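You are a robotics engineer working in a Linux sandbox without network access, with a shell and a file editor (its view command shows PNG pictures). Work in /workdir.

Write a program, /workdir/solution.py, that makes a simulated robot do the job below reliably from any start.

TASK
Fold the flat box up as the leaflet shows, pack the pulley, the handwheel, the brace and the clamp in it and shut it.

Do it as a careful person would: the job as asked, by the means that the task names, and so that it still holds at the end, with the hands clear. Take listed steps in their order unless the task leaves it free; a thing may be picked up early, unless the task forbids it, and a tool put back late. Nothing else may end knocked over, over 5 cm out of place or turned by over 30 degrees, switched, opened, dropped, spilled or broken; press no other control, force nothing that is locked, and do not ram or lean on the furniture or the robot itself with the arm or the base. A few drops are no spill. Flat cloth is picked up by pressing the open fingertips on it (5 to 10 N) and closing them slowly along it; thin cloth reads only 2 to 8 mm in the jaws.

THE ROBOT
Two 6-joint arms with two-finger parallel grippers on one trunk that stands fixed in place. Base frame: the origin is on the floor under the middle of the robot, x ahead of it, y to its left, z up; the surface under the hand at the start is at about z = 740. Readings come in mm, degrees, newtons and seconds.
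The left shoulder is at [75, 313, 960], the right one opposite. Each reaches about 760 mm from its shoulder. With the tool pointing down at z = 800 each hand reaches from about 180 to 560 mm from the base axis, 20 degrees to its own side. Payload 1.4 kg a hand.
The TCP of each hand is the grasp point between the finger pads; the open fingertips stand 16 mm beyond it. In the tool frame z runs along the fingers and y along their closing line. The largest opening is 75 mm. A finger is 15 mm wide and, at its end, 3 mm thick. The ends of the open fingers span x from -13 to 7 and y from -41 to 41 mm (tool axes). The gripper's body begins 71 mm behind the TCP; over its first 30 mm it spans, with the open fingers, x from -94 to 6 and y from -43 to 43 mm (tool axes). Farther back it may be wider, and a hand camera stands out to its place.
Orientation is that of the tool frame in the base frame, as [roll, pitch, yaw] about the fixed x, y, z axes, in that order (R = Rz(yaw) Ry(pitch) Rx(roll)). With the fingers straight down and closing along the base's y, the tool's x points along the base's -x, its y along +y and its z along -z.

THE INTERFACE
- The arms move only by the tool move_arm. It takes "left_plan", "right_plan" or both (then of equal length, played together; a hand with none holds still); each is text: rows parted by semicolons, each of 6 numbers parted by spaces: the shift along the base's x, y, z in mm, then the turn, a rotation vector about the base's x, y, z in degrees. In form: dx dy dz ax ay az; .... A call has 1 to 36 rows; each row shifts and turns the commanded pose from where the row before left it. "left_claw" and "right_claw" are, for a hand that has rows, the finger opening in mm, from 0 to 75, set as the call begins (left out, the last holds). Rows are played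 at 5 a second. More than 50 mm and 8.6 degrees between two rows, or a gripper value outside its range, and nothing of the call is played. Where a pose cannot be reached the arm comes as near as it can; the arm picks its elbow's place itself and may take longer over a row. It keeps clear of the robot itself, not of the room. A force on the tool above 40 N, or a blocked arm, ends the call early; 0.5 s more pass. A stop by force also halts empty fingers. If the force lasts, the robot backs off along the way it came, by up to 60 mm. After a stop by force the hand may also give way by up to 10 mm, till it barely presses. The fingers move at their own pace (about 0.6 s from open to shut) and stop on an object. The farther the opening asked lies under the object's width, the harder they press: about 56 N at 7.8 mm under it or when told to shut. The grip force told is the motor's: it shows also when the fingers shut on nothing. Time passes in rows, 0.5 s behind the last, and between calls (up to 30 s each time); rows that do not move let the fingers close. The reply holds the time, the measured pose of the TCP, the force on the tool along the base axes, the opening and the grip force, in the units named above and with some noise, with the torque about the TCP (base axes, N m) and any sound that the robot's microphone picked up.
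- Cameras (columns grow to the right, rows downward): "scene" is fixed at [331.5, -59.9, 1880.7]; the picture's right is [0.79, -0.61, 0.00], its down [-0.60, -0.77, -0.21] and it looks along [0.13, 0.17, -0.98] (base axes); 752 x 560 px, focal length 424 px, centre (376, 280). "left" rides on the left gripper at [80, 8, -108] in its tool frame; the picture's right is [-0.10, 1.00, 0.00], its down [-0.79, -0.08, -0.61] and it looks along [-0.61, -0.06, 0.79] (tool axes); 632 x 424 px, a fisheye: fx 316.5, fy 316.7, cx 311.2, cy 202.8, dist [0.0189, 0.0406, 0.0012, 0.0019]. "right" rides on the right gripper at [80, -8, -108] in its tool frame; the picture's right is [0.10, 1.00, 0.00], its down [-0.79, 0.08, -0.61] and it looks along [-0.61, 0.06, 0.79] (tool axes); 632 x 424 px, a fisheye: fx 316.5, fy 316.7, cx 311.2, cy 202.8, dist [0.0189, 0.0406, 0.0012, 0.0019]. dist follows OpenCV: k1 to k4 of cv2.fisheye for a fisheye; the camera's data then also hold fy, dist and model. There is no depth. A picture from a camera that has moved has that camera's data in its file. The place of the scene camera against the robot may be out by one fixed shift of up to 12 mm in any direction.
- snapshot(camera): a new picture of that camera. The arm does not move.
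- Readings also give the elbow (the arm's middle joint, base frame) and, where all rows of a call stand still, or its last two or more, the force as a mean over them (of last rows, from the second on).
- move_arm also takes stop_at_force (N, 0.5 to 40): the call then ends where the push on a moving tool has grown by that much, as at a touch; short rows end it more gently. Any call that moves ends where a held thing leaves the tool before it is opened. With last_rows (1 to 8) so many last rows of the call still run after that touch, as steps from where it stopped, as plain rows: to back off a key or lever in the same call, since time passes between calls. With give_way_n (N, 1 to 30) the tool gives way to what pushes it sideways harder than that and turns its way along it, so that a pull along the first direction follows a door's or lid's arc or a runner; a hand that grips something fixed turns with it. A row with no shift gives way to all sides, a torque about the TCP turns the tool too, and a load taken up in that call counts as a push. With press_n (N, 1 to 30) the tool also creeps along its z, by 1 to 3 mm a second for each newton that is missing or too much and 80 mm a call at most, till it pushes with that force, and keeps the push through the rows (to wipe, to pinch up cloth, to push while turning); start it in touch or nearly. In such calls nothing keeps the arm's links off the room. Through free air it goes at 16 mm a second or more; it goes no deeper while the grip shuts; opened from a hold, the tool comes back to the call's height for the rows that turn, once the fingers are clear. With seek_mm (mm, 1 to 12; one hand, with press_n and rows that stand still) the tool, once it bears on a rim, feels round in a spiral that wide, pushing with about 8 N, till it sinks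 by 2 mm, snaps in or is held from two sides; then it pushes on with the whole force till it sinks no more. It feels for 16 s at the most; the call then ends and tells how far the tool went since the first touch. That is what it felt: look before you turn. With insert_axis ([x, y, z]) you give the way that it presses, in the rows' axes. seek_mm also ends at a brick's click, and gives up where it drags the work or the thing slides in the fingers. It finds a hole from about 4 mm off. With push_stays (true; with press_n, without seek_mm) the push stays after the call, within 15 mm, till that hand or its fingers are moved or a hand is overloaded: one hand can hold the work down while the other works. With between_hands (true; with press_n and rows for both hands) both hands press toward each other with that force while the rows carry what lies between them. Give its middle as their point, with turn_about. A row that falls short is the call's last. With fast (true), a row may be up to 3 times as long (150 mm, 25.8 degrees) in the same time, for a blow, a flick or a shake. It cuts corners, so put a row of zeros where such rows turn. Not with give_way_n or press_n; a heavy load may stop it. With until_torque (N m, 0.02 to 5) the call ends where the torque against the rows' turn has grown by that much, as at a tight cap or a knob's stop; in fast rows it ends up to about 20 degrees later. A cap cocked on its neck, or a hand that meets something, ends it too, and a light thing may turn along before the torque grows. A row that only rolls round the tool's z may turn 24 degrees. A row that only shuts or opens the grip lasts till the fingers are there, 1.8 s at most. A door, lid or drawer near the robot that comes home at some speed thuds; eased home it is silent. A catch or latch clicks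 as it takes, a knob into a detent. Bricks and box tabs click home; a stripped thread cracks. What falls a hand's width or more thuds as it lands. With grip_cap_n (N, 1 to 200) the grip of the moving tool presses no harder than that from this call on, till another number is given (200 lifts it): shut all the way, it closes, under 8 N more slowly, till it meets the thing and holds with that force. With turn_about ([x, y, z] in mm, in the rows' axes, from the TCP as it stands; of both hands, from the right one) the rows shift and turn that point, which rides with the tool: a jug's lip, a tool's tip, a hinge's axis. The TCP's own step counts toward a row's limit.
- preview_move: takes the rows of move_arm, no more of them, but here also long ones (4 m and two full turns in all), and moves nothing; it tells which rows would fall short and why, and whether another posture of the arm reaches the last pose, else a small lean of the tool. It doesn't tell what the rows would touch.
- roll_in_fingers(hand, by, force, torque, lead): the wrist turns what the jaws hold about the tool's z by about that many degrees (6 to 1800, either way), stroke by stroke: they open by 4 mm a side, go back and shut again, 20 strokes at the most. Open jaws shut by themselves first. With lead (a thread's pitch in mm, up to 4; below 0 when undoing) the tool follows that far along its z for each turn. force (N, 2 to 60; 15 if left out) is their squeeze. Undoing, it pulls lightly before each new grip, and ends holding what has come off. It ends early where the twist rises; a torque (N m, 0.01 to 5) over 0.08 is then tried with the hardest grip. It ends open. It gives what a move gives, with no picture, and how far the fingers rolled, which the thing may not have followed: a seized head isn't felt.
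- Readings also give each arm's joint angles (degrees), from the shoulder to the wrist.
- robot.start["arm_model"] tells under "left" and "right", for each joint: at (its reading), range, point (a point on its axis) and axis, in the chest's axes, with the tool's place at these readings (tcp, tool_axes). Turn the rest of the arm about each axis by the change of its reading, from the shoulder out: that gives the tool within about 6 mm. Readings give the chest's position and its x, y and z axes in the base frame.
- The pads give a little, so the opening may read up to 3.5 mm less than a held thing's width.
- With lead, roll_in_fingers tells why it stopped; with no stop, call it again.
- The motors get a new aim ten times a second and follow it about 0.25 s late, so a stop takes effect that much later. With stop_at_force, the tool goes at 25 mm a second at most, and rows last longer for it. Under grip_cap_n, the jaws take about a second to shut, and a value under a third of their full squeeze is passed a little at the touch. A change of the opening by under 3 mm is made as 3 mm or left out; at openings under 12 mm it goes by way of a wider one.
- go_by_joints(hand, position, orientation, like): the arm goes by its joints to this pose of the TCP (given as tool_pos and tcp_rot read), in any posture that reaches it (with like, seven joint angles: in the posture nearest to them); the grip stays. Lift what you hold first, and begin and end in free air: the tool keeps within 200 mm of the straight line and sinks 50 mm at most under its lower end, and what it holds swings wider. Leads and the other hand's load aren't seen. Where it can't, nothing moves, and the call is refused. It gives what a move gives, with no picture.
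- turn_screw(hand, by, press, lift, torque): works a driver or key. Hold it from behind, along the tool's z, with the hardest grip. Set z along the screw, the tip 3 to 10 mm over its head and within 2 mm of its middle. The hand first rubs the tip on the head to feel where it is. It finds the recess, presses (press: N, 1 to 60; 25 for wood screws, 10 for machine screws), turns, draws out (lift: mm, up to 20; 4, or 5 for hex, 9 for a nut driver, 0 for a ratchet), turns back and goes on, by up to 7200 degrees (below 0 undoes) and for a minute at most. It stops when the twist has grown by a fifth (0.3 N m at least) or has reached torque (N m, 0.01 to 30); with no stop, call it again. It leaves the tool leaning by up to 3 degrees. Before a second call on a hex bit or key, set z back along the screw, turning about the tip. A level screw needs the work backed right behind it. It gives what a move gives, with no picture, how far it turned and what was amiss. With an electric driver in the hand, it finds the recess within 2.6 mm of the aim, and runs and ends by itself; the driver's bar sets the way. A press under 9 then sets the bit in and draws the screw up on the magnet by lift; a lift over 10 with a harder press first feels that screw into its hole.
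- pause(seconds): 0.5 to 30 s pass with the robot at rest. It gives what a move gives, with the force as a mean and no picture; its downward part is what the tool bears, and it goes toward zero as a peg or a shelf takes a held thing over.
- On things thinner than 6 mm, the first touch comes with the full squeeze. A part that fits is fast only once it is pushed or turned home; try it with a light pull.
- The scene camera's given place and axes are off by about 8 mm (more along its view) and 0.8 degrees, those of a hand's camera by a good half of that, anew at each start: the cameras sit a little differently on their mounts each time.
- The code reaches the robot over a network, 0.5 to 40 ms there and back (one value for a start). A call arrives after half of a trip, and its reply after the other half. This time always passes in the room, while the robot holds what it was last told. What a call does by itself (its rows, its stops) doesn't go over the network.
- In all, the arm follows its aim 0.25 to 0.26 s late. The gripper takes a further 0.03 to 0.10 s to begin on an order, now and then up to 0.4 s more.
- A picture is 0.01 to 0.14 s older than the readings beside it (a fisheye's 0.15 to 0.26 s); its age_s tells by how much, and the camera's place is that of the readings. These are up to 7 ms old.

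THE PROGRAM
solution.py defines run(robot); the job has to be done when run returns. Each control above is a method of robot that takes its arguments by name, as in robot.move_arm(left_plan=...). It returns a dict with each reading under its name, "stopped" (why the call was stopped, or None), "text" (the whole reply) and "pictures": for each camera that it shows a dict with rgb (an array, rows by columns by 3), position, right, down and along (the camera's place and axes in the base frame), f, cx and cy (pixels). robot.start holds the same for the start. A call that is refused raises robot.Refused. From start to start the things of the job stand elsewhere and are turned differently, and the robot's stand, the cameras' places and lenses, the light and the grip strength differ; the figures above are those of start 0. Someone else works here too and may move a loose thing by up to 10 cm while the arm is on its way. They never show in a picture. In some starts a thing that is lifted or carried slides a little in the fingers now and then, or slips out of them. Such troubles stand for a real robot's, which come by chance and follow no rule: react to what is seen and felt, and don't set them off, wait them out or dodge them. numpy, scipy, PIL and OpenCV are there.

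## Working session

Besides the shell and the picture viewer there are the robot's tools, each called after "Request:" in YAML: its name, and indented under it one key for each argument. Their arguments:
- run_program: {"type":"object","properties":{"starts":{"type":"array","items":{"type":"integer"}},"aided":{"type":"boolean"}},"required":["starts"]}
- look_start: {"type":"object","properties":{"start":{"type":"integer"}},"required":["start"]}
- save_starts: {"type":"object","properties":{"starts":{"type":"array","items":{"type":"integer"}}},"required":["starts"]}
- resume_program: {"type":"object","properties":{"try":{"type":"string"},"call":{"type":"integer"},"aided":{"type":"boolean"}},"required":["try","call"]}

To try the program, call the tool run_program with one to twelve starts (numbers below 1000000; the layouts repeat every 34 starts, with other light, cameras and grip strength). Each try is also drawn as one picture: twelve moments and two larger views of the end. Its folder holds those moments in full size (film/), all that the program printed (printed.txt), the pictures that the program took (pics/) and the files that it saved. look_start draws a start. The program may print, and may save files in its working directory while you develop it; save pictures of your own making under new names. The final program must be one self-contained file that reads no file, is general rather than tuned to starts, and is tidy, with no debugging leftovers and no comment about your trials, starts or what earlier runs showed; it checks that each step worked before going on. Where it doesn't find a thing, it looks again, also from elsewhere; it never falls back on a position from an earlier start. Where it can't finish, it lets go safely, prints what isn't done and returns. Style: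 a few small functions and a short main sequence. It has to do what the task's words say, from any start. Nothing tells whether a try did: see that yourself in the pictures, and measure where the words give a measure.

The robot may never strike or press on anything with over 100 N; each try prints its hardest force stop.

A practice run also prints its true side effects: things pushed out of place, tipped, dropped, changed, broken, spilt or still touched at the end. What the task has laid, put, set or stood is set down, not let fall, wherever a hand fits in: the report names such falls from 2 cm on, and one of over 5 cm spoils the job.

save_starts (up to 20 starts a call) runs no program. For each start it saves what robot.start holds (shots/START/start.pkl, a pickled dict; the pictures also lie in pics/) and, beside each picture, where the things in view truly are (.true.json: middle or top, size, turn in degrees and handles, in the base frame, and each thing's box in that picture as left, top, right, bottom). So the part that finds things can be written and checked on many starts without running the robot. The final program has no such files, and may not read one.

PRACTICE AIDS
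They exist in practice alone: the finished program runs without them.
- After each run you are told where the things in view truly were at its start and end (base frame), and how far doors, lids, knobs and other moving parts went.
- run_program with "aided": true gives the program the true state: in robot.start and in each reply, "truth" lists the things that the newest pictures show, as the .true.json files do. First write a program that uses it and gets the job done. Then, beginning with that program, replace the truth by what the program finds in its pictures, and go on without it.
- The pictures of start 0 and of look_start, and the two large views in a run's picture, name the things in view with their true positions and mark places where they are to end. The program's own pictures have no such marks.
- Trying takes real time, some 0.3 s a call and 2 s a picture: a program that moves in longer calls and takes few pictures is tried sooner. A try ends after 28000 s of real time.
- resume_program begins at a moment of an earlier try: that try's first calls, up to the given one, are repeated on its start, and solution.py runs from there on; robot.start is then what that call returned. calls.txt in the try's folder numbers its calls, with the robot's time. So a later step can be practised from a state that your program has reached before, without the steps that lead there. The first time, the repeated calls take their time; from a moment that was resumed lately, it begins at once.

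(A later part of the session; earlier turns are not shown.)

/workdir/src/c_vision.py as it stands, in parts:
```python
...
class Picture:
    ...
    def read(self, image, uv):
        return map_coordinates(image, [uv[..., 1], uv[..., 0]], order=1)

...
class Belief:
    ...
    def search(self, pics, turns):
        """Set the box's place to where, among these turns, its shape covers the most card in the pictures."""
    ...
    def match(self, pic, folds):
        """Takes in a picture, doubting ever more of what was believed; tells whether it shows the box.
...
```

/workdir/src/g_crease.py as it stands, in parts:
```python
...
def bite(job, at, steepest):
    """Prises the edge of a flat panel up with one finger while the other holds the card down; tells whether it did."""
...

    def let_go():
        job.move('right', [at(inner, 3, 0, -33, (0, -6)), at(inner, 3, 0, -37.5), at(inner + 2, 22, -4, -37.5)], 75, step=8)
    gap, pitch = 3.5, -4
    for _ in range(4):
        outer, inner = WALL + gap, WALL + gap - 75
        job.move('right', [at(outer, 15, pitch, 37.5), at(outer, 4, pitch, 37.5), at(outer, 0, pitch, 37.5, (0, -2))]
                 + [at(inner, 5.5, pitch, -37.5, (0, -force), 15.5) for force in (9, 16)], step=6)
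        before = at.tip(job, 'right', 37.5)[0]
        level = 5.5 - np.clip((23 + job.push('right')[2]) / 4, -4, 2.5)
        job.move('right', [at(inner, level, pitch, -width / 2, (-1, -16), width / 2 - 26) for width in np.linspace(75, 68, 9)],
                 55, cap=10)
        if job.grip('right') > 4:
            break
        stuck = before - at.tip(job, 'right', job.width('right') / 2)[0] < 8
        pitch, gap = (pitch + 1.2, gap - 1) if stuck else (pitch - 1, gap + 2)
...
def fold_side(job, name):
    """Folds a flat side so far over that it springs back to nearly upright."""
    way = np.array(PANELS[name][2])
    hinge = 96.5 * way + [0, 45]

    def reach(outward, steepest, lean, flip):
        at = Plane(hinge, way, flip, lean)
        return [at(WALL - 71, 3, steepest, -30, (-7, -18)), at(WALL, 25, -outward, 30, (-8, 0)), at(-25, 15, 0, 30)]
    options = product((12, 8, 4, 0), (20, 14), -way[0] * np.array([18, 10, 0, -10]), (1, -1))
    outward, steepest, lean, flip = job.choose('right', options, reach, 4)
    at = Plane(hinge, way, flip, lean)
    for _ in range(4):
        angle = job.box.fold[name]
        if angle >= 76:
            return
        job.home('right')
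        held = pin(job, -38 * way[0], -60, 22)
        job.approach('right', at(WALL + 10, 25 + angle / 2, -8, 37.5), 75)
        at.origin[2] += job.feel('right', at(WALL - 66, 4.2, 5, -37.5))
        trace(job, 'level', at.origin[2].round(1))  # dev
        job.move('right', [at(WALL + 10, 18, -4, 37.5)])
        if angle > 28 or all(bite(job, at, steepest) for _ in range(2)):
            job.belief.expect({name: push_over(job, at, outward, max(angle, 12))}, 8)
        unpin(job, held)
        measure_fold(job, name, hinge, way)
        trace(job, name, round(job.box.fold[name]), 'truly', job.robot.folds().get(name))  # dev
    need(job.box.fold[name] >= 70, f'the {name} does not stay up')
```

```bash
cd /workdir; for s in 208 211 247; do echo == $s; grep -E "push|level|side|MISHAP" runs/115*_start$s/log.txt | cut -c1-200 | head -50; done
```

```text
== 208
141 level 1.9
157 far side 0 truly 0.1
168 level 2.5
186 push 40 8 felt 88 g 0.1  [ 345.2 -207.8  179.2]
195 far side -1 truly 0.0
205 level 3.1
223 push 40 8 felt 43 g 3.3  [ 344.8 -211.2  178.6]
224 push 71 7.6 felt 66 g 3.2  [ 343.4 -212.   177.6]
225 push 94 8.2 felt 105 g 2.2  [ 343.4 -212.   177.6]
226 push 133 7.0 felt 135 g 1.9  [ 343.2 -212.   177.8]
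233 far side 80 truly 79.7
233 == fold side far side t=539 [ 343.2 -212.2  177.9] {'far side': 80}
251 level 4.9
269 push 40 8 felt 46 g 3.7  [ 402.8 -202.   178.7]
270 push 74 7.3 felt 77 g 2.5  [ 403.4 -202.   178.9]
271 push 105 7.0 felt 114 g 2.3  [ 403.4 -202.   178.9]
272 push 138 6.1 felt 135 g 1.3  [ 403.4 -202.   178.9]
279 near side 81 truly 81.3
279 == fold side near side t=657 [ 403.8 -203.   178.7] {'near side': 81, 'far side': 79}
305 == fold ear far front ear t=736 [ 368.8 -225.   180. ] {'near side': 81, 'far side': 80, 'far front ear': 86}
321 == fold ear near front ear t=792 [ 368.6 -225.4  179.7] {'near side': 82, 'far side': 80, 'near front ear': 85, 'far front ear': 86}
337 == fold ear far back ear t=850 [ 370.2 -230.4  179.8] {'near side': 81, 'far side': 80, 'near front ear': 85, 'far front ear': 86, 'far back ear': 91}
353 == fold ear near back ear t=903 [ 371.4 -236.   179.5] {'near side': 82, 'far side': 80, 'near front ear': 85, 'far front ear': 86, 'near back ear': 92, 'far back ear': 91}
374 == raise front t=961 [ 371. -238.  179.] {'front': 50, 'near side': 82, 'far side': 80, 'near front ear': 86, 'far front ear': 87, 'near back ear': 91, 'far back ear': 91}
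420 == roll front t=1042 [ 361.2  -78.8 -179.2] {'front': 89, 'rim': 91, 'inner': 88, 'near side': 89, 'far side': 89, 'near front ear': 90, 'far front ear': 90, 'near back ear': 88, 'far back ear': 9
441 == raise lid t=1096 [ 361.  -80. -179.] {'front': 89, 'rim': 90, 'inner': 89, 'back': 44, 'lid': 13, 'near side': 89, 'far side': 89, 'near front ear': 90, 'far front ear': 90, 'near back ear': 90
469 == fold wing far wing t=1163 [462. -79. 131.] {'front': 89, 'rim': 88, 'inner': 92, 'back': 42, 'lid': 13, 'near side': 89, 'far side': 89, 'far wing': 91, 'near front ear': 90, 'far front ear': 9
487 == fold wing near wing t=1215 [463. -78. 131.] {'front': 89, 'rim': 87, 'inner': 92, 'back': 42, 'lid': 14, 'near side': 89, 'far side': 89, 'near wing': 90, 'far wing': 91, 'near front ear': 90, 
516 == fold flap t=1278 [360.7 -79.  179.9] {'front': 89, 'rim': 85, 'inner': 94, 'back': 43, 'lid': 13, 'flap': 58, 'near side': 89, 'far side': 89, 'near wing': 90, 'far wing': 91, 'near front ear':
519 == press rim t=1287 [360.8 -79.  180. ] {'front': 89, 'rim': 90, 'inner': 89, 'back': 42, 'lid': 13, 'flap': 58, 'near side': 89, 'far side': 89, 'near wing': 90, 'far wing': 91, 'near front ear':
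537 == pack pulley t=1315 [360.8 -79.  180. ] {'front': 89, 'rim': 90, 'inner': 89, 'back': 42, 'lid': 13, 'flap': 58, 'near side': 89, 'far side': 89, 'near wing': 90, 'far wing': 91, 'near front ear
555 == pack handwheel t=1341 [360.8 -79.  180. ] {'front': 89, 'rim': 90, 'inner': 89, 'back': 42, 'lid': 13, 'flap': 58, 'near side': 89, 'far side': 89, 'near wing': 90, 'far wing': 91, 'near front 
573 == pack brace t=1366 [360.7 -79.  179.9] {'front': 89, 'rim': 90, 'inner': 89, 'back': 42, 'lid': 13, 'flap': 58, 'near side': 89, 'far side': 89, 'near wing': 90, 'far wing': 91, 'near front ear'
591 == pack clamp t=1391 [360.7 -79.  179.9] {'front': 89, 'rim': 90, 'inner': 89, 'back': 42, 'lid': 13, 'flap': 58, 'near side': 89, 'far side': 89, 'near wing': 90, 'far wing': 91, 'near front ear'
603 == check packing t=1403 [360.7 -79.  179.9] {'front': 89, 'rim': 90, 'inner': 89, 'back': 42, 'lid': 13, 'flap': 58, 'near side': 89, 'far side': 89, 'near wing': 90, 'far wing': 91, 'near front e
640 == shut t=1505 [361. -72. 179.] {'front': 89, 'rim': 90, 'inner': 89, 'back': 88, 'lid': 95, 'flap': 85, 'near side': 90, 'far side': 90, 'near wing': 90, 'far wing': 90, 'near front ear': 90, 'fa
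== 211
87 level 0.9
105 push 40 8 felt 42 g 4.0  [ 344.8 -204.   176.5]
106 push 70 7.8 felt 66 g 4.1  [ 344.2 -204.2  176.2]
107 push 94 8.2 felt 101 g 2.5  [ 344.2 -204.2  176.2]
108 push 129 7.4 felt 134 g 2.5  [ 344.  -204.4  176.3]
109 push 138 6.9 felt 135 g 2.0  [ 344.  -204.4  176.3]
116 far side 81 truly 80.6
116 == fold side far side t=280 [ 344.  -205.   176.5] {'far side': 81}
145 level 1.5
163 push 40 8 felt 46 g 3.1  [ 410.6 -199.4  176.8]
164 push 74 7.3 felt 62 g 3.6  [ 412.6 -200.   177.6]
165 push 90 8.7 felt 75 g 5.3  [ 413.4 -200.   177.6]
166 push 103 10.3 felt 132 g 1.7  [ 413.4 -200.   177.6]
167 push 138 7.1 felt 145 g 0.5  [ 413.4 -200.   177.6]
173 near side 78 truly 77.0
173 == fold side near side t=397 [ 413.6 -202.   177.6] {'near side': 77, 'far side': 80, 'near front ear': -8, 'near back ear': -8}
199 == fold ear far front ear t=471 [ 365.6 -223.4  179.7] {'near side': 77, 'far side': 81, 'near front ear': -8, 'far front ear': 85, 'near back ear': -8}
215 == fold ear near front ear t=529 [ 367.4 -227.6  179.7] {'near side': 77, 'far side': 81, 'near front ear': 86, 'far front ear': 85, 'near back ear': -8}
231 == fold ear far back ear t=586 [ 368.4 -231.8  179.7] {'near side': 77, 'far side': 81, 'near front ear': 86, 'far front ear': 85, 'near back ear': -8, 'far back ear': 91}
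247 == fold ear near back ear t=640 [ 370.2 -236.8  179.5] {'near side': 78, 'far side': 81, 'near front ear': 86, 'far front ear': 85, 'near back ear': 92, 'far back ear': 91}
268 == raise front t=698 [ 369. -241.  179.] {'front': 51, 'near side': 78, 'far side': 80, 'near front ear': 87, 'far front ear': 86, 'near back ear': 92, 'far back ear': 91}
313 == roll front t=779 [359.2 -82.  180. ] {'front': 89, 'rim': 90, 'inner': 89, 'near side': 89, 'far side': 89, 'near front ear': 90, 'far front ear': 90, 'near back ear': 88, 'far back ear': 91}
334 == raise lid t=832 [357. -82. 180.] {'front': 89, 'rim': 89, 'inner': 90, 'back': 43, 'lid': 13, 'near side': 89, 'far side': 89, 'near front ear': 90, 'far front ear': 90, 'near back ear': 90, 'f
362 == fold wing far wing t=901 [451. -73. 132.] {'front': 89, 'rim': 88, 'inner': 91, 'back': 42, 'lid': 13, 'near side': 89, 'far side': 89, 'far wing': 91, 'near front ear': 90, 'far front ear': 90
381 == fold wing near wing t=957 [451. -73. 131.] {'front': 89, 'rim': 87, 'inner': 92, 'back': 42, 'lid': 12, 'near side': 89, 'far side': 89, 'near wing': 90, 'far wing': 91, 'near front ear': 90, '
410 == fold flap t=1020 [ 355.8  -72.  -179.4] {'front': 89, 'rim': 86, 'inner': 93, 'back': 41, 'lid': 13, 'flap': 58, 'near side': 89, 'far side': 89, 'near wing': 90, 'far wing': 91, 'near front ea
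413 == press rim t=1029 [ 355.6  -71.8 -179.5] {'front': 89, 'rim': 89, 'inner': 90, 'back': 41, 'lid': 13, 'flap': 58, 'near side': 89, 'far side': 89, 'near wing': 90, 'far wing': 91, 'near front ea
431 == pack pulley t=1058 [ 355.6  -71.8 -179.5] {'front': 89, 'rim': 89, 'inner': 90, 'back': 41, 'lid': 13, 'flap': 58, 'near side': 89, 'far side': 89, 'near wing': 90, 'far wing': 91, 'near front 
449 == pack handwheel t=1085 [ 355.6  -71.8 -179.5] {'front': 89, 'rim': 89, 'inner': 90, 'back': 41, 'lid': 13, 'flap': 58, 'near side': 89, 'far side': 89, 'near wing': 90, 'far wing': 91, 'near fro
467 == pack brace t=1111 [ 355.7  -71.7 -179.4] {'front': 89, 'rim': 89, 'inner': 90, 'back': 41, 'lid': 13, 'flap': 58, 'near side': 89, 'far side': 89, 'near wing': 90, 'far wing': 91, 'near front e
485 == pack clamp t=1137 [ 355.6  -71.8 -179.5] {'front': 89, 'rim': 89, 'inner': 90, 'back': 41, 'lid': 13, 'flap': 58, 'near side': 89, 'far side': 89, 'near wing': 90, 'far wing': 91, 'near front e
497 == check packing t=1149 [ 355.6  -71.8 -179.5] {'front': 89, 'rim': 89, 'inner': 90, 'back': 41, 'lid': 13, 'flap': 58, 'near side': 89, 'far side': 89, 'near wing': 90, 'far wing': 91, 'near fron
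526 == shut t=1224 [356. -64. 180.] {'front': 89, 'rim': 89, 'inner': 90, 'back': 89, 'lid': 94, 'flap': 86, 'near side': 90, 'far side': 90, 'near wing': 90, 'far wing': 91, 'near front ear': 90, 'fa
== 247
23 MISHAP calibrate left the right hand does not get through  [ 254.  -276.  -164.9]
44 MISHAP calibrate left the box is not as expected  [ 231.  -268.3 -164.9]
95 level 0.1
113 push 40 8 felt 43 g 3.3  [ 335.4 -272.8  176.8]
114 push 71 7.6 felt 68 g 3.4  [ 335.  -273.   176.5]
115 push 96 7.9 felt 103 g 1.9  [ 334.8 -273.   176.5]
116 push 131 7.2 felt 132 g 2.1  [ 334.8 -273.   176.5]
117 push 138 7.2 felt 134 g 1.4  [ 334.8 -273.   176.5]
124 far side 81 truly 81.1
124 == fold side far side t=270 [ 335.2 -275.   176.5] {'far side': 81}
143 level 2.1
161 push 40 8 felt 50 g 3.4  [ 408.2 -265.6  174.9]
162 push 78 6.9 felt 69 g 3.8  [ 408.6 -265.6  174.9]
163 push 97 7.8 felt 77 g 4.3  [ 409.  -265.6  175.1]
164 push 105 9.8 felt 132 g 1.4  [ 409.  -266.   175.2]
165 push 138 6.9 felt 144 g 0.3  [ 409.  -266.   175.2]
171 near side 78 truly 77.9
171 == fold side near side t=379 [ 409.4 -267.   175.1] {'near side': 78, 'far side': 80, 'near front ear': -9, 'near back ear': -9}
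197 == fold ear far front ear t=456 [ 368.2 -317.  -179.4] {'near side': 78, 'far side': 81, 'near front ear': -9, 'far front ear': 85, 'near back ear': -9}
213 == fold ear near front ear t=512 [ 368.8 -319.  -179.4] {'near side': 78, 'far side': 81, 'near front ear': 86, 'far front ear': 85, 'near back ear': -9}
229 == fold ear far back ear t=570 [ 369.2 -323.  -179.4] {'near side': 78, 'far side': 82, 'near front ear': 86, 'far front ear': 85, 'near back ear': -9, 'far back ear': 92}
245 == fold ear near back ear t=623 [ 369.8 -326.  -179.4] {'near side': 78, 'far side': 81, 'near front ear': 86, 'far front ear': 85, 'near back ear': 91, 'far back ear': 92}
266 == raise front t=680 [ 369.4 -329.8  179.7] {'front': 51, 'near side': 78, 'far side': 81, 'near front ear': 87, 'far front ear': 86, 'near back ear': 91, 'far back ear': 92}
312 == roll front t=760 [ 357.7 -167.   179.9] {'front': 89, 'rim': 92, 'inner': 87, 'near side': 90, 'far side': 90, 'near front ear': 90, 'far front ear': 90, 'near back ear': 91, 'far back ear': 91
333 == raise lid t=814 [ 354. -168.  180.] {'front': 89, 'rim': 91, 'inner': 88, 'back': 43, 'lid': 13, 'near side': 90, 'far side': 90, 'near front ear': 90, 'far front ear': 90, 'near back ear': 91,
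361 == fold wing far wing t=884 [ 449. -176.  117.] {'front': 89, 'rim': 89, 'inner': 90, 'back': 42, 'lid': 13, 'near side': 89, 'far side': 90, 'far wing': 91, 'near front ear': 90, 'far front ear':
379 == fold wing near wing t=937 [ 454. -176.  116.] {'front': 89, 'rim': 88, 'inner': 91, 'back': 43, 'lid': 13, 'near side': 89, 'far side': 89, 'near wing': 90, 'far wing': 91, 'near front ear': 90
408 == fold flap t=1000 [ 361.4 -157.2 -179.7] {'front': 89, 'rim': 86, 'inner': 93, 'back': 43, 'lid': 13, 'flap': 58, 'near side': 89, 'far side': 89, 'near wing': 90, 'far wing': 91, 'near front ea
411 == press rim t=1009 [ 361.4 -157.2 -179.7] {'front': 89, 'rim': 91, 'inner': 88, 'back': 41, 'lid': 13, 'flap': 58, 'near side': 89, 'far side': 89, 'near wing': 90, 'far wing': 91, 'near front ea
429 == pack pulley t=1038 [ 361.4 -157.2 -179.7] {'front': 89, 'rim': 91, 'inner': 88, 'back': 41, 'lid': 13, 'flap': 58, 'near side': 89, 'far side': 89, 'near wing': 90, 'far wing': 91, 'near front 
447 == pack handwheel t=1062 [ 361.4 -157.1 -179.6] {'front': 89, 'rim': 91, 'inner': 88, 'back': 41, 'lid': 13, 'flap': 58, 'near side': 89, 'far side': 89, 'near wing': 90, 'far wing': 91, 'near fro
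465 == pack brace t=1091 [ 361.4 -157.2 -179.7] {'front': 89, 'rim': 91, 'inner': 88, 'back': 41, 'lid': 13, 'flap': 58, 'near side': 89, 'far side': 89, 'near wing': 90, 'far wing': 91, 'near front e
483 == pack clamp t=1120 [ 361.4 -157.2 -179.7] {'front': 89, 'rim': 91, 'inner': 88, 'back': 41, 'lid': 13, 'flap': 58, 'near side': 89, 'far side': 89, 'near wing': 90, 'far wing': 91, 'near front e
495 == check packing t=1132 [ 361.4 -157.2 -179.7] {'front': 89, 'rim': 91, 'inner': 88, 'back': 41, 'lid': 13, 'flap': 58, 'near side': 89, 'far side': 89, 'near wing': 90, 'far wing': 91, 'near fron
532 == shut t=1236 [ 360.9 -148.9  177.8] {'front': 89, 'rim': 91, 'inner': 88, 'back': 89, 'lid': 94, 'flap': 86, 'near side': 90, 'far side': 90, 'near wing': 90, 'far wing': 91, 'near front ear': 9
```

```bash
cd /workdir; for d in runs/115*; do echo $d $(grep -E "^[0-9]+ (far|near) side" $d/log.txt | cut -d' ' -f2- | tr '\n' '|'); done; for d in runs/11[1-4]* runs/10[5-9]*; do echo $d $(grep -E "^[0-9]+ (far|near) side" $d/log.txt | cut -d' ' -f2- | tr '\n' '|'); done
```

```text
runs/115_start208 far side 0 truly 0.1|far side -1 truly 0.0|far side 80 truly 79.7|near side 81 truly 81.3|
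runs/115_start211 far side 81 truly 80.6|near side 78 truly 77.0|
runs/115_start222 far side 82 truly 81.2|
runs/115_start223 far side 81 truly 81.2|near side 82 truly 81.5|
runs/115_start224 far side 81 truly 80.2|near side 81 truly 81.0|
runs/115_start247 far side 81 truly 81.1|near side 78 truly 77.9|
runs/115_start261 far side 81 truly 80.4|near side 82 truly 81.6|
runs/115_start263 far side 80 truly 79.5|near side 82 truly 81.2|
runs/115_start265 far side 81 truly 80.6|near side 81 truly 81.3|
runs/115_start266 far side 81 truly 80.6|near side 81 truly 80.6|
runs/115_start268 far side 81 truly 80.5|near side 81 truly 81.0|
runs/115_start269 far side 81 truly 80.9|near side 81 truly 81.1|
runs/111_start0
runs/112_start0
runs/113_start206 far side 81 truly 81.0|near side 81 truly 80.8|
runs/113_start208 far side 81 truly 80.2|near side 81 truly 80.1|
runs/113_start211 far side 81 truly 79.8|near side 82 truly 81.5|
runs/113_start215 far side 82 truly 81.0|near side 81 truly 81.0|
runs/113_start216 far side 81 truly 80.1|near side 81 truly 80.8|
runs/113_start219 far side 82 truly 81.2|near side 80 truly 79.7|
runs/113_start220 far side 82 truly 81.6|near side 82 truly 81.5|
runs/113_start222 far side 82 truly 81.5|near side 69 truly 68.4|near side 86 truly 85.9|
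runs/113_start223 far side 82 truly 81.6|near side 82 truly 81.0|
runs/113_start224 far side 81 truly 80.0|near side 80 truly 80.2|
runs/113_start233 far side 81 truly 80.7|near side 89 truly 88.4|
runs/113_start236 far side 81 truly 80.8|near side 82 truly 81.8|
runs/114_start224
runs/105_start35 far side 81 truly 80.7|near side 80 truly 80.2|
runs/105_start37 far side 81 truly 80.4|near side 82 truly 81.8|
runs/105_start40 far side 79 truly 78.1|near side 81 truly 81.6|
runs/105_start43 far side 81 truly 80.4|near side 80 truly 80.5|
runs/105_start44 far side 81 truly 80.6|near side 81 truly 80.9|
runs/105_start48 far side 82 truly 80.7|near side 81 truly 81.6|
runs/105_start52 far side 0 truly 1.3|far side 82 truly 81.0|near side 80 truly 79.3|
runs/105_start56 far side 82 truly 81.3|near side 82 truly 81.4|
runs/105_start60
runs/105_start67 far side 83 truly 83.0|near side 80 truly 79.4|
runs/108_start112
runs/108_start116
runs/108_start123
runs/108_start131
runs/108_start134
runs/108_start46
runs/108_start60
runs/108_start67
runs/109_start112 far side 82 truly 81.3|near side 81 truly 81.2|
runs/109_start123 far side 82 truly 81.2|near side 82 truly 81.8|
runs/109_start46 far side 81 truly 80.9|near side 86 truly 85.5|
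runs/109_start60 far side 81 truly 80.5|near side 81 truly 80.6|
runs/109_start69 far side 81 truly 81.0|near side 81 truly 80.8|
runs/109_start74 far side 80 truly 79.6|near side 81 truly 81.2|
runs/109_start76 far side 80 truly 79.6|near side 82 truly 81.4|
runs/109_start77 far side 82 truly 81.3|near side 81 truly 81.3|
runs/109_start86 far side 82 truly 81.3|near side 60 truly 60.1|near side 70 truly 69.2|near side 84 truly 83.8|
runs/109_start92 far side 82 truly 81.0|near side 82 truly 81.8|
```

```bash
cd /workdir; sed -n '/^14[5-9] /p;/^15[0-9] /p;/^16[0-9] /p;/^17[0-3] /p' runs/115_start211/moves.txt | cut -c1-190; echo; sed -n '/^25[1-9] /p;/^26[0-9] /p;/^27[0-9] /p' runs/115_start208/moves.txt | cut -c1-190
```

```text
145 feel r [118  45   8] F [ -5  -1 -23] w 74.2 g 0   
145 level 1.5
146 fold_side r [117  44  19] F [2 0 2] w 74.9 g 0   
147 bite r [116  46   1] F [  4   0 -31] w 74.2 g 0   
148 bite r [116  44   3] F [ -4  -1 -25] w 58.6 g 8   
149 bite r [114  46   7] F [ -9   1 -18] w 57.3 g 10   {'near side': 8}
150 bite r [113  46   9] F [ -8   0 -20] w 56.0 g 12   {'near side': 14}
151 bite r [112  46  11] F [ -9   0 -20] w 55.7 g 10   {'near side': 20}
152 bite r [115  46  13] F [-10  -1 -16] w 47.7 g 8   {'near side': 25}
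153 let_go r [128  44  18] F [ 2 -2  1] w 74.6 g 0   {'near side': 7}
154 bite r [118  46   2] F [  4  -2 -27] w 74.2 g 0   
155 bite r [119  46   2] F [ -2  -1 -28] w 55.0 g 7   
156 bite r [115  46   6] F [ -9   0 -22] w 53.8 g 11   {'near side': 13}
157 bite r [114  46   8] F [ -9   2 -24] w 53.4 g 9   {'near side': 20}
158 bite r [114  46  10] F [ -9   1 -18] w 51.8 g 10   {'near side': 25}
159 bite r [113  46  13] F [ -8   1 -21] w 50.6 g 8   {'near side': 32}
160 let_go r [133  44  18] F [ 4 -1  2] w 74.9 g 0   {'near side': 10}
161 push_over r [122  45  12] F [-2 -1 -1] w 60.2 g 0   
162 push_over r [117  46  10] F [-10  -3 -24] w 60.5 g 3   
163 push_over r [102  46  28] F [-7 -3  0] w 60.5 g 3   {'near side': 30}
163 push 40 8 felt 46 g 3.1  [ 410.6 -199.4  176.8]
164 push_over r [91 48 34] F [-11  -1  -2] w 60.8 g 4   {'near side': 47}
164 push 74 7.3 felt 62 g 3.6  [ 412.6 -200.   177.6]
165 push_over r [80 48 39] F [-12  -1  -9] w 60.8 g 5   {'near side': 62}
165 push 90 8.7 felt 75 g 5.3  [ 413.4 -200.   177.6]
166 push_over r [32 42 42] F [-2 -2  0] w 60.2 g 2   {'near side': 131}
166 push 103 10.3 felt 132 g 1.7  [ 413.4 -200.   177.6]
167 push_over r [27 43 29] F [ -3   0 -14] w 60.2 g 0   {'near side': 146, 'near front ear': -25, 'near back ear': -24}
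167 push 138 7.1 felt 145 g 0.5  [ 413.4 -200.   177.6]
168 push_over r [81 45 97] F [0 0 2] w 60.2 g 0   {'near side': 77, 'near front ear': -8, 'near back ear': -8}
169 unpin l [-38 -88  81] F [ 1 -2  2] w 74.9 g 0   
170 unpin l [ 206 -696  184] F [0 1 0] w 74.9 g 0   
171 measure_fold r [-19 135 127] F [-2  1  0] w 0.0 g 44   
173 look right 0.91/0.5 [ 414.3 -205.   177. ] err [ 0.7 -3.  -0.6] {'near front ear': (0, -8), 'near back ear': (0, -8)}
173 near side 78 truly 77.0
173 == fold side near side t=397 [ 413.6 -202.   177.6] {'near side': 77, 'far side': 80, 'near front ear': -8, 'near back ear': -8}
173 choose carry r [1, [[96, 50], [1, 0], 1, -30]] 23

251 feel r [117  45  12] F [-4 -1 -9] w 74.8 g 0   
251 level 4.9
252 fold_side r [117  43  25] F [ 1 -1  3] w 74.8 g 0   
253 bite r [114  46   6] F [  3   1 -21] w 74.4 g 0   
254 bite r [115  45   5] F [ -2  -1 -27] w 61.6 g 9   
255 bite r [112  45   9] F [ -8   1 -16] w 60.8 g 11   {'near side': 8}
256 bite r [111  45  12] F [ -9   0 -20] w 59.6 g 12   {'near side': 16}
257 bite r [110  45  14] F [ -9   0 -21] w 59.2 g 10   {'near side': 21}
258 bite r [109  45  16] F [ -9  -1 -23] w 58.0 g 10   {'near side': 29}
259 let_go r [123  43  22] F [ 2 -2  2] w 74.8 g 0   {'near side': 8}
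260 bite r [114  44   6] F [  3  -1 -25] w 74.4 g 0   
261 bite r [115  44   6] F [ -4  -1 -27] w 59.2 g 11   
262 bite r [113  45  10] F [ -4  -1 -18] w 55.8 g 12   {'near side': 16}
263 bite r [112  45  12] F [ -9   1 -22] w 54.8 g 11   {'near side': 24}
264 bite r [113  45  14] F [-10  -1 -17] w 51.4 g 10   {'near side': 28}
265 bite r [114  45  15] F [-13   2 -13] w 44.8 g 11   {'near side': 33}
266 let_go r [125  42  23] F [ 1 -1  1] w 74.8 g 0   {'near side': 10}
267 push_over r [121  43  16] F [-2  0 -1] w 59.6 g 0   
268 push_over r [109  43  13] F [-11   0  -7] w 60.4 g 3   
269 push_over r [102  44  31] F [-7  0  2] w 60.4 g 4   {'near side': 32}
269 push 40 8 felt 46 g 3.7  [ 402.8 -202.   178.7]
270 push_over r [79 44 43] F [-9 -1 -4] w 60.2 g 2   {'near side': 69}
270 push 74 7.3 felt 77 g 2.5  [ 403.4 -202.   178.9]
271 push_over r [50 43 40] F [-8 -1 -2] w 60.2 g 2   {'near side': 113}
271 push 105 7.0 felt 114 g 2.3  [ 403.4 -202.   178.9]
272 push_over r [39 42 30] F [-4 -2 -9] w 60.0 g 1   {'near side': 136, 'near front ear': -4, 'near back ear': -4}
272 push 138 6.1 felt 135 g 1.3  [ 403.4 -202.   178.9]
274 push_over r [ 84  42 100] F [0 1 1] w 59.6 g 0   {'near side': 81, 'near front ear': -1, 'near back ear': -1}
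275 unpin l [-38 -88  82] F [ 0 -1  2] w 74.8 g 0   
276 unpin l [ 174 -689  187] F [2 2 0] w 74.8 g 0   
277 measure_fold r [-19 -47 130] F [-3 -2  1] w 0.0 g 35   
279 look right 0.97/0.5 [ 402.8 -200.1  178.9] err [-1.   2.9  0.2] 
279 near side 81 truly 81.3
279 == fold side near side t=657 [ 403.8 -203.   178.7] {'near side': 81, 'far side': 79}
279 choose carry r [1, [[96, 50], [1, 0], 1, -30]] 21
```

```bash
cd /workdir; sed -n '/^13[5-9] /p;/^1[4-9][0-9] /p;/^2[0-2][0-9] /p' runs/115_start208/moves.txt | cut -c1-170
```

```text
135 pin l [ 44 -67  -5] F [ -1   2 -27] w 74.8 g 0   
136 fold_side r [-116   46   28] F [0 1 0] w 74.8 g 0   
138 look right 1.00/0.5 [ 345.7 -200.5  181.3] err [-1.9  1.3  0.3] 
139 feel r [-117   49   10] F [ 3 -1 -3] w 74.8 g 0   
140 feel r [-116   47    9] F [ 2 -2 -6] w 74.8 g 0   
141 feel r [-115   46    8] F [-1  0 -8] w 74.8 g 0   
141 level 1.9
142 fold_side r [-117   45   24] F [-5  1 -2] w 74.8 g 0   
143 bite r [-110   48    3] F [ -4  -2 -18] w 74.4 g 0   
144 bite r [-113   47    2] F [  4  -2 -17] w 63.2 g 10   
145 bite r [-107   47    5] F [  8  -1 -17] w 62.4 g 11   {'far side': 9}
146 bite r [-102   47    6] F [  5  -2 -20] w 52.0 g 0   {'far side': 0}
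147 bite r [-97  46   7] F [  4  -3 -22] w 44.2 g 0   
148 bite r [-92  46   7] F [  3  -4 -24] w 36.4 g 0   
149 let_go r [-121   45   23] F [-5  2 -1] w 75.0 g 0   
150 unpin l [ 37 -84  83] F [ 0 -2  2] w 74.8 g 0   
151 unpin l [  87 -691  182] F [0 0 1] w 74.8 g 0   
152 measure_fold r [ 19 135 131] F [ 2  1 -1] w 0.0 g 39   
154 look right 1.00/0.5 [ 345.2 -206.1  181.2] err [-3.2 -2.3  0.3] 
155 measure_fold r [-87 135 131] F [-2  1  1] w 75.0 g 0   
157 look right 1.00/0.5 [ 346.2 -206.7  180.9] err [-2.2 -3.  -0. ] 
157 far side 0 truly 0.1
158 fold_side r [102 295 186] F [ 1 -1 -1] w 75.0 g 0   
158 choose pin l [0, 0] 65
159 pin l [ 37 -73  61] F [ 0 -1 -1] w 74.8 g 0   
161 look left 1.00/0.5 [ 346.1 -205.7  181.2] err [-2.3 -1.9  0.3] 
162 pin l [ 44 -68  -5] F [  2  -1 -26] w 74.8 g 0   
163 fold_side r [-117   46   33] F [ 0  0 -2] w 75.0 g 0   
165 look right 1.00/0.5 [ 346.9 -205.8  181.2] err [-2.5 -0.   0.2] 
166 feel r [-117   49   10] F [-1  1 -4] w 75.0 g 0   
167 feel r [-116   48    9] F [-2  0 -6] w 75.0 g 0   
168 feel r [-115   47    9] F [ -3  -1 -10] w 74.8 g 0   
168 level 2.5
169 fold_side r [-117   46   24] F [-4  1 -1] w 75.0 g 0   
170 bite r [-111   48    3] F [ -5  -1 -19] w 74.4 g 0   
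171 bite r [-114   47    3] F [  0  -2 -17] w 60.0 g 9   
172 bite r [-109   46    4] F [  7  -3 -19] w 59.2 g 11   {'far side': 8}
173 bite r [-108   46    7] F [  7  -2 -20] w 58.8 g 9   {'far side': 15}
174 bite r [-104   46    8] F [  5  -3 -23] w 52.2 g 0   {'far side': 0}
175 bite r [-100   46   10] F [  4  -4 -22] w 44.8 g 0   
176 let_go r [-124   45   22] F [-4  0 -1] w 74.8 g 0   
177 bite r [-110   47    3] F [ -6  -2 -20] w 74.0 g 0   
178 bite r [-114   46    3] F [  1  -2 -18] w 59.6 g 7   
179 bite r [-109   46    5] F [  8  -1 -20] w 58.8 g 10   {'far side': 8}
180 bite r [-108   45    7] F [  7  -1 -21] w 58.4 g 9   {'far side': 15}
181 bite r [-105   46    8] F [  6  -2 -21] w 52.0 g 0   {'far side': 0}
182 bite r [-100   45    9] F [  3  -4 -24] w 44.2 g 0   
183 let_go r [-126   44   21] F [-6  0 -1] w 75.0 g 0   
184 push_over r [-121   45   14] F [-4  1 -2] w 60.0 g 0   
185 push_over r [-112   45   10] F [ 5  1 -2] w 60.8 g 4   
186 push_over r [-71  44  33] F [3 0 1] w 60.0 g 0   
186 push 40 8 felt 88 g 0.1  [ 345.2 -207.8  179.2]
187 push_over r [-100   45   91] F [ 0 -1  1] w 60.0 g 0   
188 unpin l [ 39 -87  83] F [-1 -1  2] w 74.8 g 0   
189 unpin l [  90 -698  185] F [-1 -1  1] w 74.8 g 0   
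190 measure_fold r [ 19 135 129] F [2 0 0] w 0.0 g 39   
192 look right 1.00/0.5 [ 344.1 -210.1  179.4] err [-1.3 -2.1  0.2] 
193 measure_fold r [-87 135 129] F [-3  1  0] w 74.8 g 0   
195 look right 1.00/0.5 [ 343.8 -210.5  179.3] err [-1.5 -2.5 -0.1] 
195 far side -1 truly 0.0
196 fold_side r [ 89 295 183] F [ 2 -2  0] w 74.8 g 0   
196 choose pin l [0, 0] 64
197 pin l [ 39 -74  60] F [ 1 -3  0] w 74.8 g 0   
199 look left 1.00/0.5 [ 343.3 -210.3  179.4] err [-2.1 -2.3  0.2] 
200 pin l [ 45 -68  -6] F [ -1   1 -27] w 74.8 g 0   
201 fold_side r [-118   47   32] F [ 2  0 -1] w 74.8 g 0   
203 look right 1.00/0.5 [ 344.  -210.3  179.4] err [-2.6 -0.1  0.4] 
204 feel r [-116   50   10] F [ 2 -1 -3] w 74.8 g 0   
205 feel r [-115   47   10] F [-4  0 -8] w 74.8 g 0   
205 level 3.1
206 fold_side r [-117   45   24] F [-3  0 -1] w 74.8 g 0   
207 bite r [-110   48    3] F [ -5  -3 -18] w 74.2 g 0   
208 bite r [-114   47    3] F [  5  -2 -18] w 58.8 g 12   
209 bite r [-109   47    5] F [  8  -1 -19] w 58.4 g 10   {'far side': 8}
210 bite r [-108   46    7] F [  7  -2 -22] w 57.6 g 13   {'far side': 15}
211 bite r [-107   46    9] F [  6  -3 -23] w 57.2 g 11   {'far side': 19}
212 bite r [-102   46   10] F [  3  -4 -21] w 46.2 g 0   {'far side': 4}
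213 let_go r [-125   45   22] F [-3 -1  1] w 75.0 g 0   
214 bite r [-111   47    3] F [ -6  -1 -18] w 74.4 g 0   
215 bite r [-114   46    2] F [  4  -1 -18] w 59.6 g 8   
216 bite r [-109   46    5] F [  8  -1 -20] w 57.6 g 12   {'far side': 13}
217 bite r [-108   45    7] F [  7  -3 -22] w 57.2 g 9   {'far side': 20}
218 bite r [-108   45    9] F [  7  -2 -22] w 56.0 g 10   {'far side': 24}
219 bite r [-108   45   12] F [  6  -1 -22] w 53.2 g 9   {'far side': 31}
220 let_go r [-126   46   21] F [-6  1 -1] w 75.0 g 0   {'far side': 10}
221 push_over r [-121   45   15] F [-1 -1 -1] w 60.0 g 0   
222 push_over r [-111   44   11] F [ 9 -1 -1] w 60.6 g 3   
223 push_over r [-103   46   27] F [ 9 -1  3] w 60.8 g 3   {'far side': 29}
223 push 40 8 felt 43 g 3.3  [ 344.8 -211.2  178.6]
224 push_over r [-87  47  39] F [ 9 -2 -1] w 60.8 g 3   {'far side': 55}
224 push 71 7.6 felt 66 g 3.2  [ 343.4 -212.   177.6]
225 push_over r [-56  45  38] F [ 7 -1  0] w 60.4 g 2   {'far side': 102}
225 push 94 8.2 felt 105 g 2.2  [ 343.4 -212.   177.6]
226 push_over r [-40  46  28] F [ 6  0 -3] w 60.4 g 2   {'far side': 134}
226 push 133 7.0 felt 135 g 1.9  [ 343.2 -212.   177.8]
228 push_over r [-85  46  97] F [ 3 -1  3] w 60.0 g 0   {'far side': 80}
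229 unpin l [ 39 -88  82] F [ 2 -4  1] w 74.8 g 0   
```

```bash
cd /workdir; grep -l "slipped" runs/*/log.txt; grep -h "left the tool" runs/1*/log.txt | awk '{print $2}' | sort | uniq -c; for s in 224 265; do echo == $s; grep -E "pulley|handwheel|brace|clamp|laid" runs/115*_start$s/log.txt | cut -c1-130 ; done; grep -h MISHAP runs/10[5-9]*/log.txt runs/11*/log.txt | cut -d' ' -f3- | sed 's/[\[{].*//' | sort | uniq -c
```

```text
     35 roll_front
      2 tuck_in
== 224
394 pulley 0.91 pulley [532. 211.] 348 [520.0, 214.0, 753.0]
397 pulley 0.91 pulley [535. 213.] 348 [520.0, 214.0, 753.0]
404 laid 40.3 [-2.1  2.  -0.4]
409 pulley 0.83 pulley [ 396. -114.] 348 [386.0, -110.0, 752.0]
409 == pack pulley t=1024 [ 343.6  -79.  -178.9] {'front': 89, 'rim': 88, 'inner': 92, 'back': 40, 'lid': 13, 'flap': 58, 'near si
412 handwheel 0.91 handwheel [500. 139.] 315 [489.0, 143.0, 753.0]
415 handwheel 0.92 handwheel [504. 140.] 315 [489.0, 143.0, 753.0]
422 laid 38.5 [ 1.3 -3.3 -4.5]
427 handwheel 0.88 handwheel [ 311. -112.] 330 [301.0, -110.0, 752.0]
427 == pack handwheel t=1049 [ 343.6  -79.  -178.9] {'front': 89, 'rim': 88, 'inner': 92, 'back': 40, 'lid': 13, 'flap': 58, 'near
430 brace 0.79 brace [603. 180.] 237 [592.0, 183.0, 753.0]
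433 brace 0.67 brace [614. 180.] 237 [592.0, 183.0, 753.0]
436 brace 0.19 brace [564. 162.] 315 [523.0, 147.0, 753.0]
436 MISHAP pack brace the brace has gone  [ 344.  -79. -179.]
442 brace 0.15 brace [564. 156.] 315 [523.0, 147.0, 753.0]
447 brace 0.78 brace [534. 144.] 240 [523.0, 147.0, 753.0]
450 brace 0.72 brace [537. 145.] 240 [523.0, 147.0, 753.0]
457 laid 39.0 [-0.4  0.6 -1.8]
462 brace 0.82 brace [310. -65.] 180 [300.0, -63.0, 752.0]
462 == pack brace t=1104 [ 343.6  -79.  -178.9] {'front': 89, 'rim': 88, 'inner': 92, 'back': 40, 'lid': 13, 'flap': 58, 'near sid
465 clamp 0.88 clamp [572. 106.] 270 [560.0, 111.0, 753.0]
468 clamp 0.87 clamp [582. 104.] 270 [560.0, 111.0, 753.0]
471 clamp 0.85 clamp [577. 106.] 270 [560.0, 111.0, 753.0]
478 laid 24.7 [ 0.8 -0.9  0.4]
483 clamp 0.75 clamp [ 317. -114.] 87 [308.0, -110.0, 752.0]
483 == pack clamp t=1137 [ 272.6 -145.3 -165.3] {'front': 89, 'rim': 88, 'inner': 92, 'back': 36, 'lid': 12, 'flap': 58, 'near sid
496 pulley 0.84 pulley [ 400. -105.] 348 [391.0, -99.0, 752.0]
499 handwheel 0.87 handwheel [ 315. -103.] 330 [306.0, -99.0, 752.0]
502 brace 0.83 brace [319. -54.] 180 [308.0, -52.0, 752.0]
505 clamp 0.0 clamp [ 366. -152.] 63 [387.0, -44.0, 752.0]
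510 clamp 0.81 clamp [398. -48.] 78 [387.0, -44.0, 752.0]
526 brace  [ 344.8  -70.  -178.7]
== 265
379 pulley 0.93 pulley [512. 120.] 348 [520.0, 119.0, 753.0]
382 pulley 0.91 pulley [514. 121.] 348 [520.0, 119.0, 753.0]
389 laid 40.8 [-0.  -0.8 -1.3]
394 pulley 0.78 pulley [ 404. -110.] 348 [412.0, -109.0, 752.0]
394 == pack pulley t=991 [ 368.8  -81.  -178.7] {'front': 89, 'rim': 91, 'inner': 88, 'back': 42, 'lid': 13, 'flap': 58, 'near sid
397 handwheel 0.89 handwheel [485. 194.] 120 [492.0, 192.0, 753.0]
400 handwheel 0.91 handwheel [486. 195.] 120 [492.0, 192.0, 753.0]
407 laid 38.8 [ 0.   0.1 -1.7]
412 handwheel 0.89 handwheel [ 321. -111.] 333 [329.0, -112.0, 752.0]
412 == pack handwheel t=1017 [ 368.8  -81.  -178.7] {'front': 89, 'rim': 91, 'inner': 88, 'back': 42, 'lid': 13, 'flap': 58, 'near
415 brace 0.9 brace [440.  92.] 102 [447.0, 91.0, 753.0]
418 brace 0.93 brace [441.  93.] 102 [447.0, 91.0, 753.0]
425 laid 39.1 [-0.7  1.2 -0.4]
430 brace 0.84 brace [317. -49.] 0 [323.0, -49.0, 752.0]
430 == pack brace t=1045 [ 368.7  -81.  -178.8] {'front': 89, 'rim': 91, 'inner': 88, 'back': 42, 'lid': 13, 'flap': 58, 'near sid
433 clamp 0.86 clamp [411. 166.] 312 [419.0, 164.0, 753.0]
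436 clamp 0.16 on edge [461. 116.] 297 [476.0, 104.0, 753.0]
436 MISHAP pack clamp the clamp has gone  [ 369.  -81. -179.]
442 clamp 0.27 on edge [461. 116.] 120 [476.0, 104.0, 753.0]
447 clamp 0.86 clamp [469. 107.] 312 [476.0, 104.0, 753.0]
450 clamp 0.84 clamp [470. 105.] 315 [476.0, 104.0, 753.0]
457 laid 24.8 [ 0.3 -0.1 -0.1]
462 clamp 0.75 clamp [402. -55.] 93 [409.0, -56.0, 752.0]
462 == pack clamp t=1092 [ 368.8  -81.  -178.7] {'front': 89, 'rim': 91, 'inner': 88, 'back': 42, 'lid': 13, 'flap': 58, 'near sid
465 pulley 0.77 pulley [ 405. -112.] 348 [412.0, -109.0, 752.0]
468 handwheel 0.9 handwheel [ 321. -111.] 333 [329.0, -112.0, 752.0]
471 brace 0.79 brace [317. -49.] 0 [323.0, -49.0, 752.0]
474 clamp 0.75 clamp [400. -55.] 93 [409.0, -56.0, 752.0]
490 brace  [ 368.9  -80.8 -179. ]
      2 calibrate left the box has been moved  
      1 calibrate left the box is not as expected  
      8 calibrate left the right hand does not get through  
      1 calibrate left the right hand has met something  
      1 fold ear far front ear a hand has met something  
      4 fold ear far front ear the right hand does not get through  
      5 fold ear near front ear the near front ear has not followed the fingers  
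      4 fold flap the box is not as expected  
      1 fold flap the left hand does not get through  
      4 fold flap the right hand does not get through  
      1 fold flap the wall is not in the fingers  
      3 fold side near side a hand has met something  
      1 fold side near side the box is not as expected  
      4 fold side near side the box is not to be seen  
     10 fold wing far wing the wall is not in the fingers  
      3 fold wing near wing the left hand does not get through  
      1 fold wing near wing the near wing has not followed the fingers  
      1 fold wing near wing the right hand does not get through  
      1 pack brace the brace has gone  
      1 pack clamp the clamp has gone  
      2 pack pulley a hand has met something  
      5 pack pulley the pulley has gone  
      5 raise lid the right hand does not get through  
```

```bash
cd /workdir; cat > dev/b1.py <<'E'
import glob, re, sys
rows=[]
for d in sorted(glob.glob('/workdir/runs/10[5-9]*')+glob.glob('/workdir/runs/11*')):
    try: L=open(d+'/moves.txt').read().split('\n')
    except: continue
    seq=[]; ang={}
    for l in L:
        m=re.match(r'(\d+) (bite|let_go|push_over) r \[\s*(-?\d+)\s+(-?\d+)\s+(-?\d+)\] F \[\s*(-?\d+)\s+(-?\d+)\s+(-?\d+)\] w (\S+) g (\d+)(.*)',l)
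        if m:
            side='far' if int(m[3])<0 else 'near'
            a=re.search(r"side': (-?\d+)",m[11])
            if m[2]=='bite':
                if a: ang[side]=int(a[1])
                seq.append((int(m[8]),float(m[9]),int(m[10]),ang.get(side,0)))
            elif m[2]=='let_go':
                if a: ang[side]=int(a[1])
                print(d[-14:].replace('_start',' '),side,'Fz',[s[0] for s in seq[:3]],'w',seq[1][1] if len(seq)>1 else '', 'held',sum(s[2]>3 for s in seq[2:]),'of',len(seq)-2,'max',max(s[3] for s in seq),'set',ang.get(side,0)); seq=[]
        m=re.match(r'\d+ (far|near) side (\S+) truly (\S+)',l)
        if m: print('      ->',m[0]); ang[m[1]]=round(float(m[3])) if m[3]!='None' else 0
E
python3 dev/b1.py > /tmp/b1.txt; grep -c held /tmp/b1.txt; grep held /tmp/b1.txt | sed 's/.*\(far\|near\).*held/\1 held/; s/ max.*//' | sort | uniq -c; grep -B1 -A1 -E "held [012] of" /tmp/b1.txt | head -70
```

```text
184
      1 far held 0 of 0
      1 far held 1 of 4
     12 far held 2 of 4
      9 far held 3 of 4
     69 far held 4 of 4
      2 near held 0 of 0
      7 near held 3 of 4
     83 near held 4 of 4
      -> 139 near side 81 truly 81.6
ns/105 43 far Fz [-20, -18, -20] w 61.1 held 2 of 4 max 15 set 1
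ns/105 43 far Fz [-20, -20, -22] w 58.8 held 4 of 4 max 28 set 8
--
      -> 132 near side 80 truly 80.5
ns/105 44 far Fz [-20, -19, -18] w 61.6 held 2 of 4 max 16 set 2
ns/105 44 far Fz [-20, -21, -21] w 61.2 held 4 of 4 max 27 set 8
--
      -> 129 near side 81 truly 81.6
ns/105 52 far Fz [-18, -19, -22] w 60.2 held 2 of 4 max 14 set 0
ns/105 52 far Fz [-18, -18, -20] w 57.9 held 2 of 4 max 15 set 1
      -> 122 far side 0 truly 1.3
--
ns/105 56 far Fz [-19, -19, -20] w 57.5 held 3 of 4 max 19 set 3
ns/105 56 far Fz [-20, -17, -16] w 55.6 held 2 of 4 max 17 set 4
      -> 78 far side 82 truly 81.3
--
ns/105 67 far Fz [-16, -17, -19] w 59.3 held 4 of 4 max 28 set 8
ns/105 67 far Fz [-17, -18] w 54.6 held 0 of 0 max 8 set 8
ns/105 67 far Fz [-16, -18, -16] w 61.4 held 4 of 4 max 36 set 13
--
      -> 135 near side 81 truly 80.8
ns/109 74 far Fz [-19, -18, -20] w 58.5 held 2 of 4 max 14 set 1
ns/109 74 far Fz [-20, -19, -22] w 57.9 held 4 of 4 max 26 set 8
--
      -> 131 near side 81 truly 80.8
s/113 208 far Fz [-17, -19, -20] w 60.4 held 2 of 4 max 15 set 2
s/113 208 far Fz [-20, -17, -18] w 59.6 held 4 of 4 max 28 set 8
--
      -> 210 near side 81 truly 80.1
s/113 211 far Fz [-21, -19, -20] w 60.8 held 2 of 4 max 15 set 0
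s/113 211 far Fz [-21, -19, -17] w 59.8 held 2 of 4 max 16 set 2
      -> 90 far side 81 truly 79.8
--
s/113 223 near Fz [-26, -23, -9] w 58.4 held 4 of 4 max 38 set 14
s/113 223 near Fz [-25, -15] w 55.3 held 0 of 0 max 14 set 14
s/113 223 near Fz [-27, -26] w 56.6 held 0 of 0 max 14 set 14
s/113 223 near Fz [-24, -26, -12] w 57.8 held 3 of 4 max 36 set 15
--
s/113 233 far Fz [-20, -19, -22] w 57.2 held 3 of 4 max 19 set 3
s/113 233 far Fz [-22, -20, -22] w 58.0 held 2 of 4 max 18 set 5
      -> 156 far side 81 truly 80.7
--
      -> 163 near side 82 truly 81.8
s/115 208 far Fz [-18, -17, -17] w 63.2 held 1 of 4 max 9 set 0
      -> 157 far side 0 truly 0.1
s/115 208 far Fz [-19, -17, -19] w 60.0 held 2 of 4 max 15 set 0
s/115 208 far Fz [-20, -18, -20] w 59.6 held 2 of 4 max 15 set 0
      -> 195 far side -1 truly 0.0
```

```bash
cd /workdir; cp -r src dev/src_r116; python3 - <<'E'
p='src/g_crease.py'; s=open(p).read()
s=s.replace("""    let_go()
    return held >= 2

""","""    let_go()
    return held >= 3


def prise(job, at, steepest):
    \"\"\"Bites at a flat panel till its edge stays off the table; tells whether it may do so.\"\"\"
    good = 0
    for _ in range(4):
        good += bite(job, at, steepest)
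        if good == 2:
            break
    return good > 0

""")
s=s.replace("if angle > 28 or all(bite(job, at, steepest) for _ in range(2)):","if angle > 28 or prise(job, at, steepest):")
open(p,'w').write(s)
E
sh dev/mk.sh dev/all.py; tail -3 solution.py
```

```text
    except Failed as e: trace(job, 'HANDS NOT CLEAR', e)
def run(robot):
    go(begin(robot))
```

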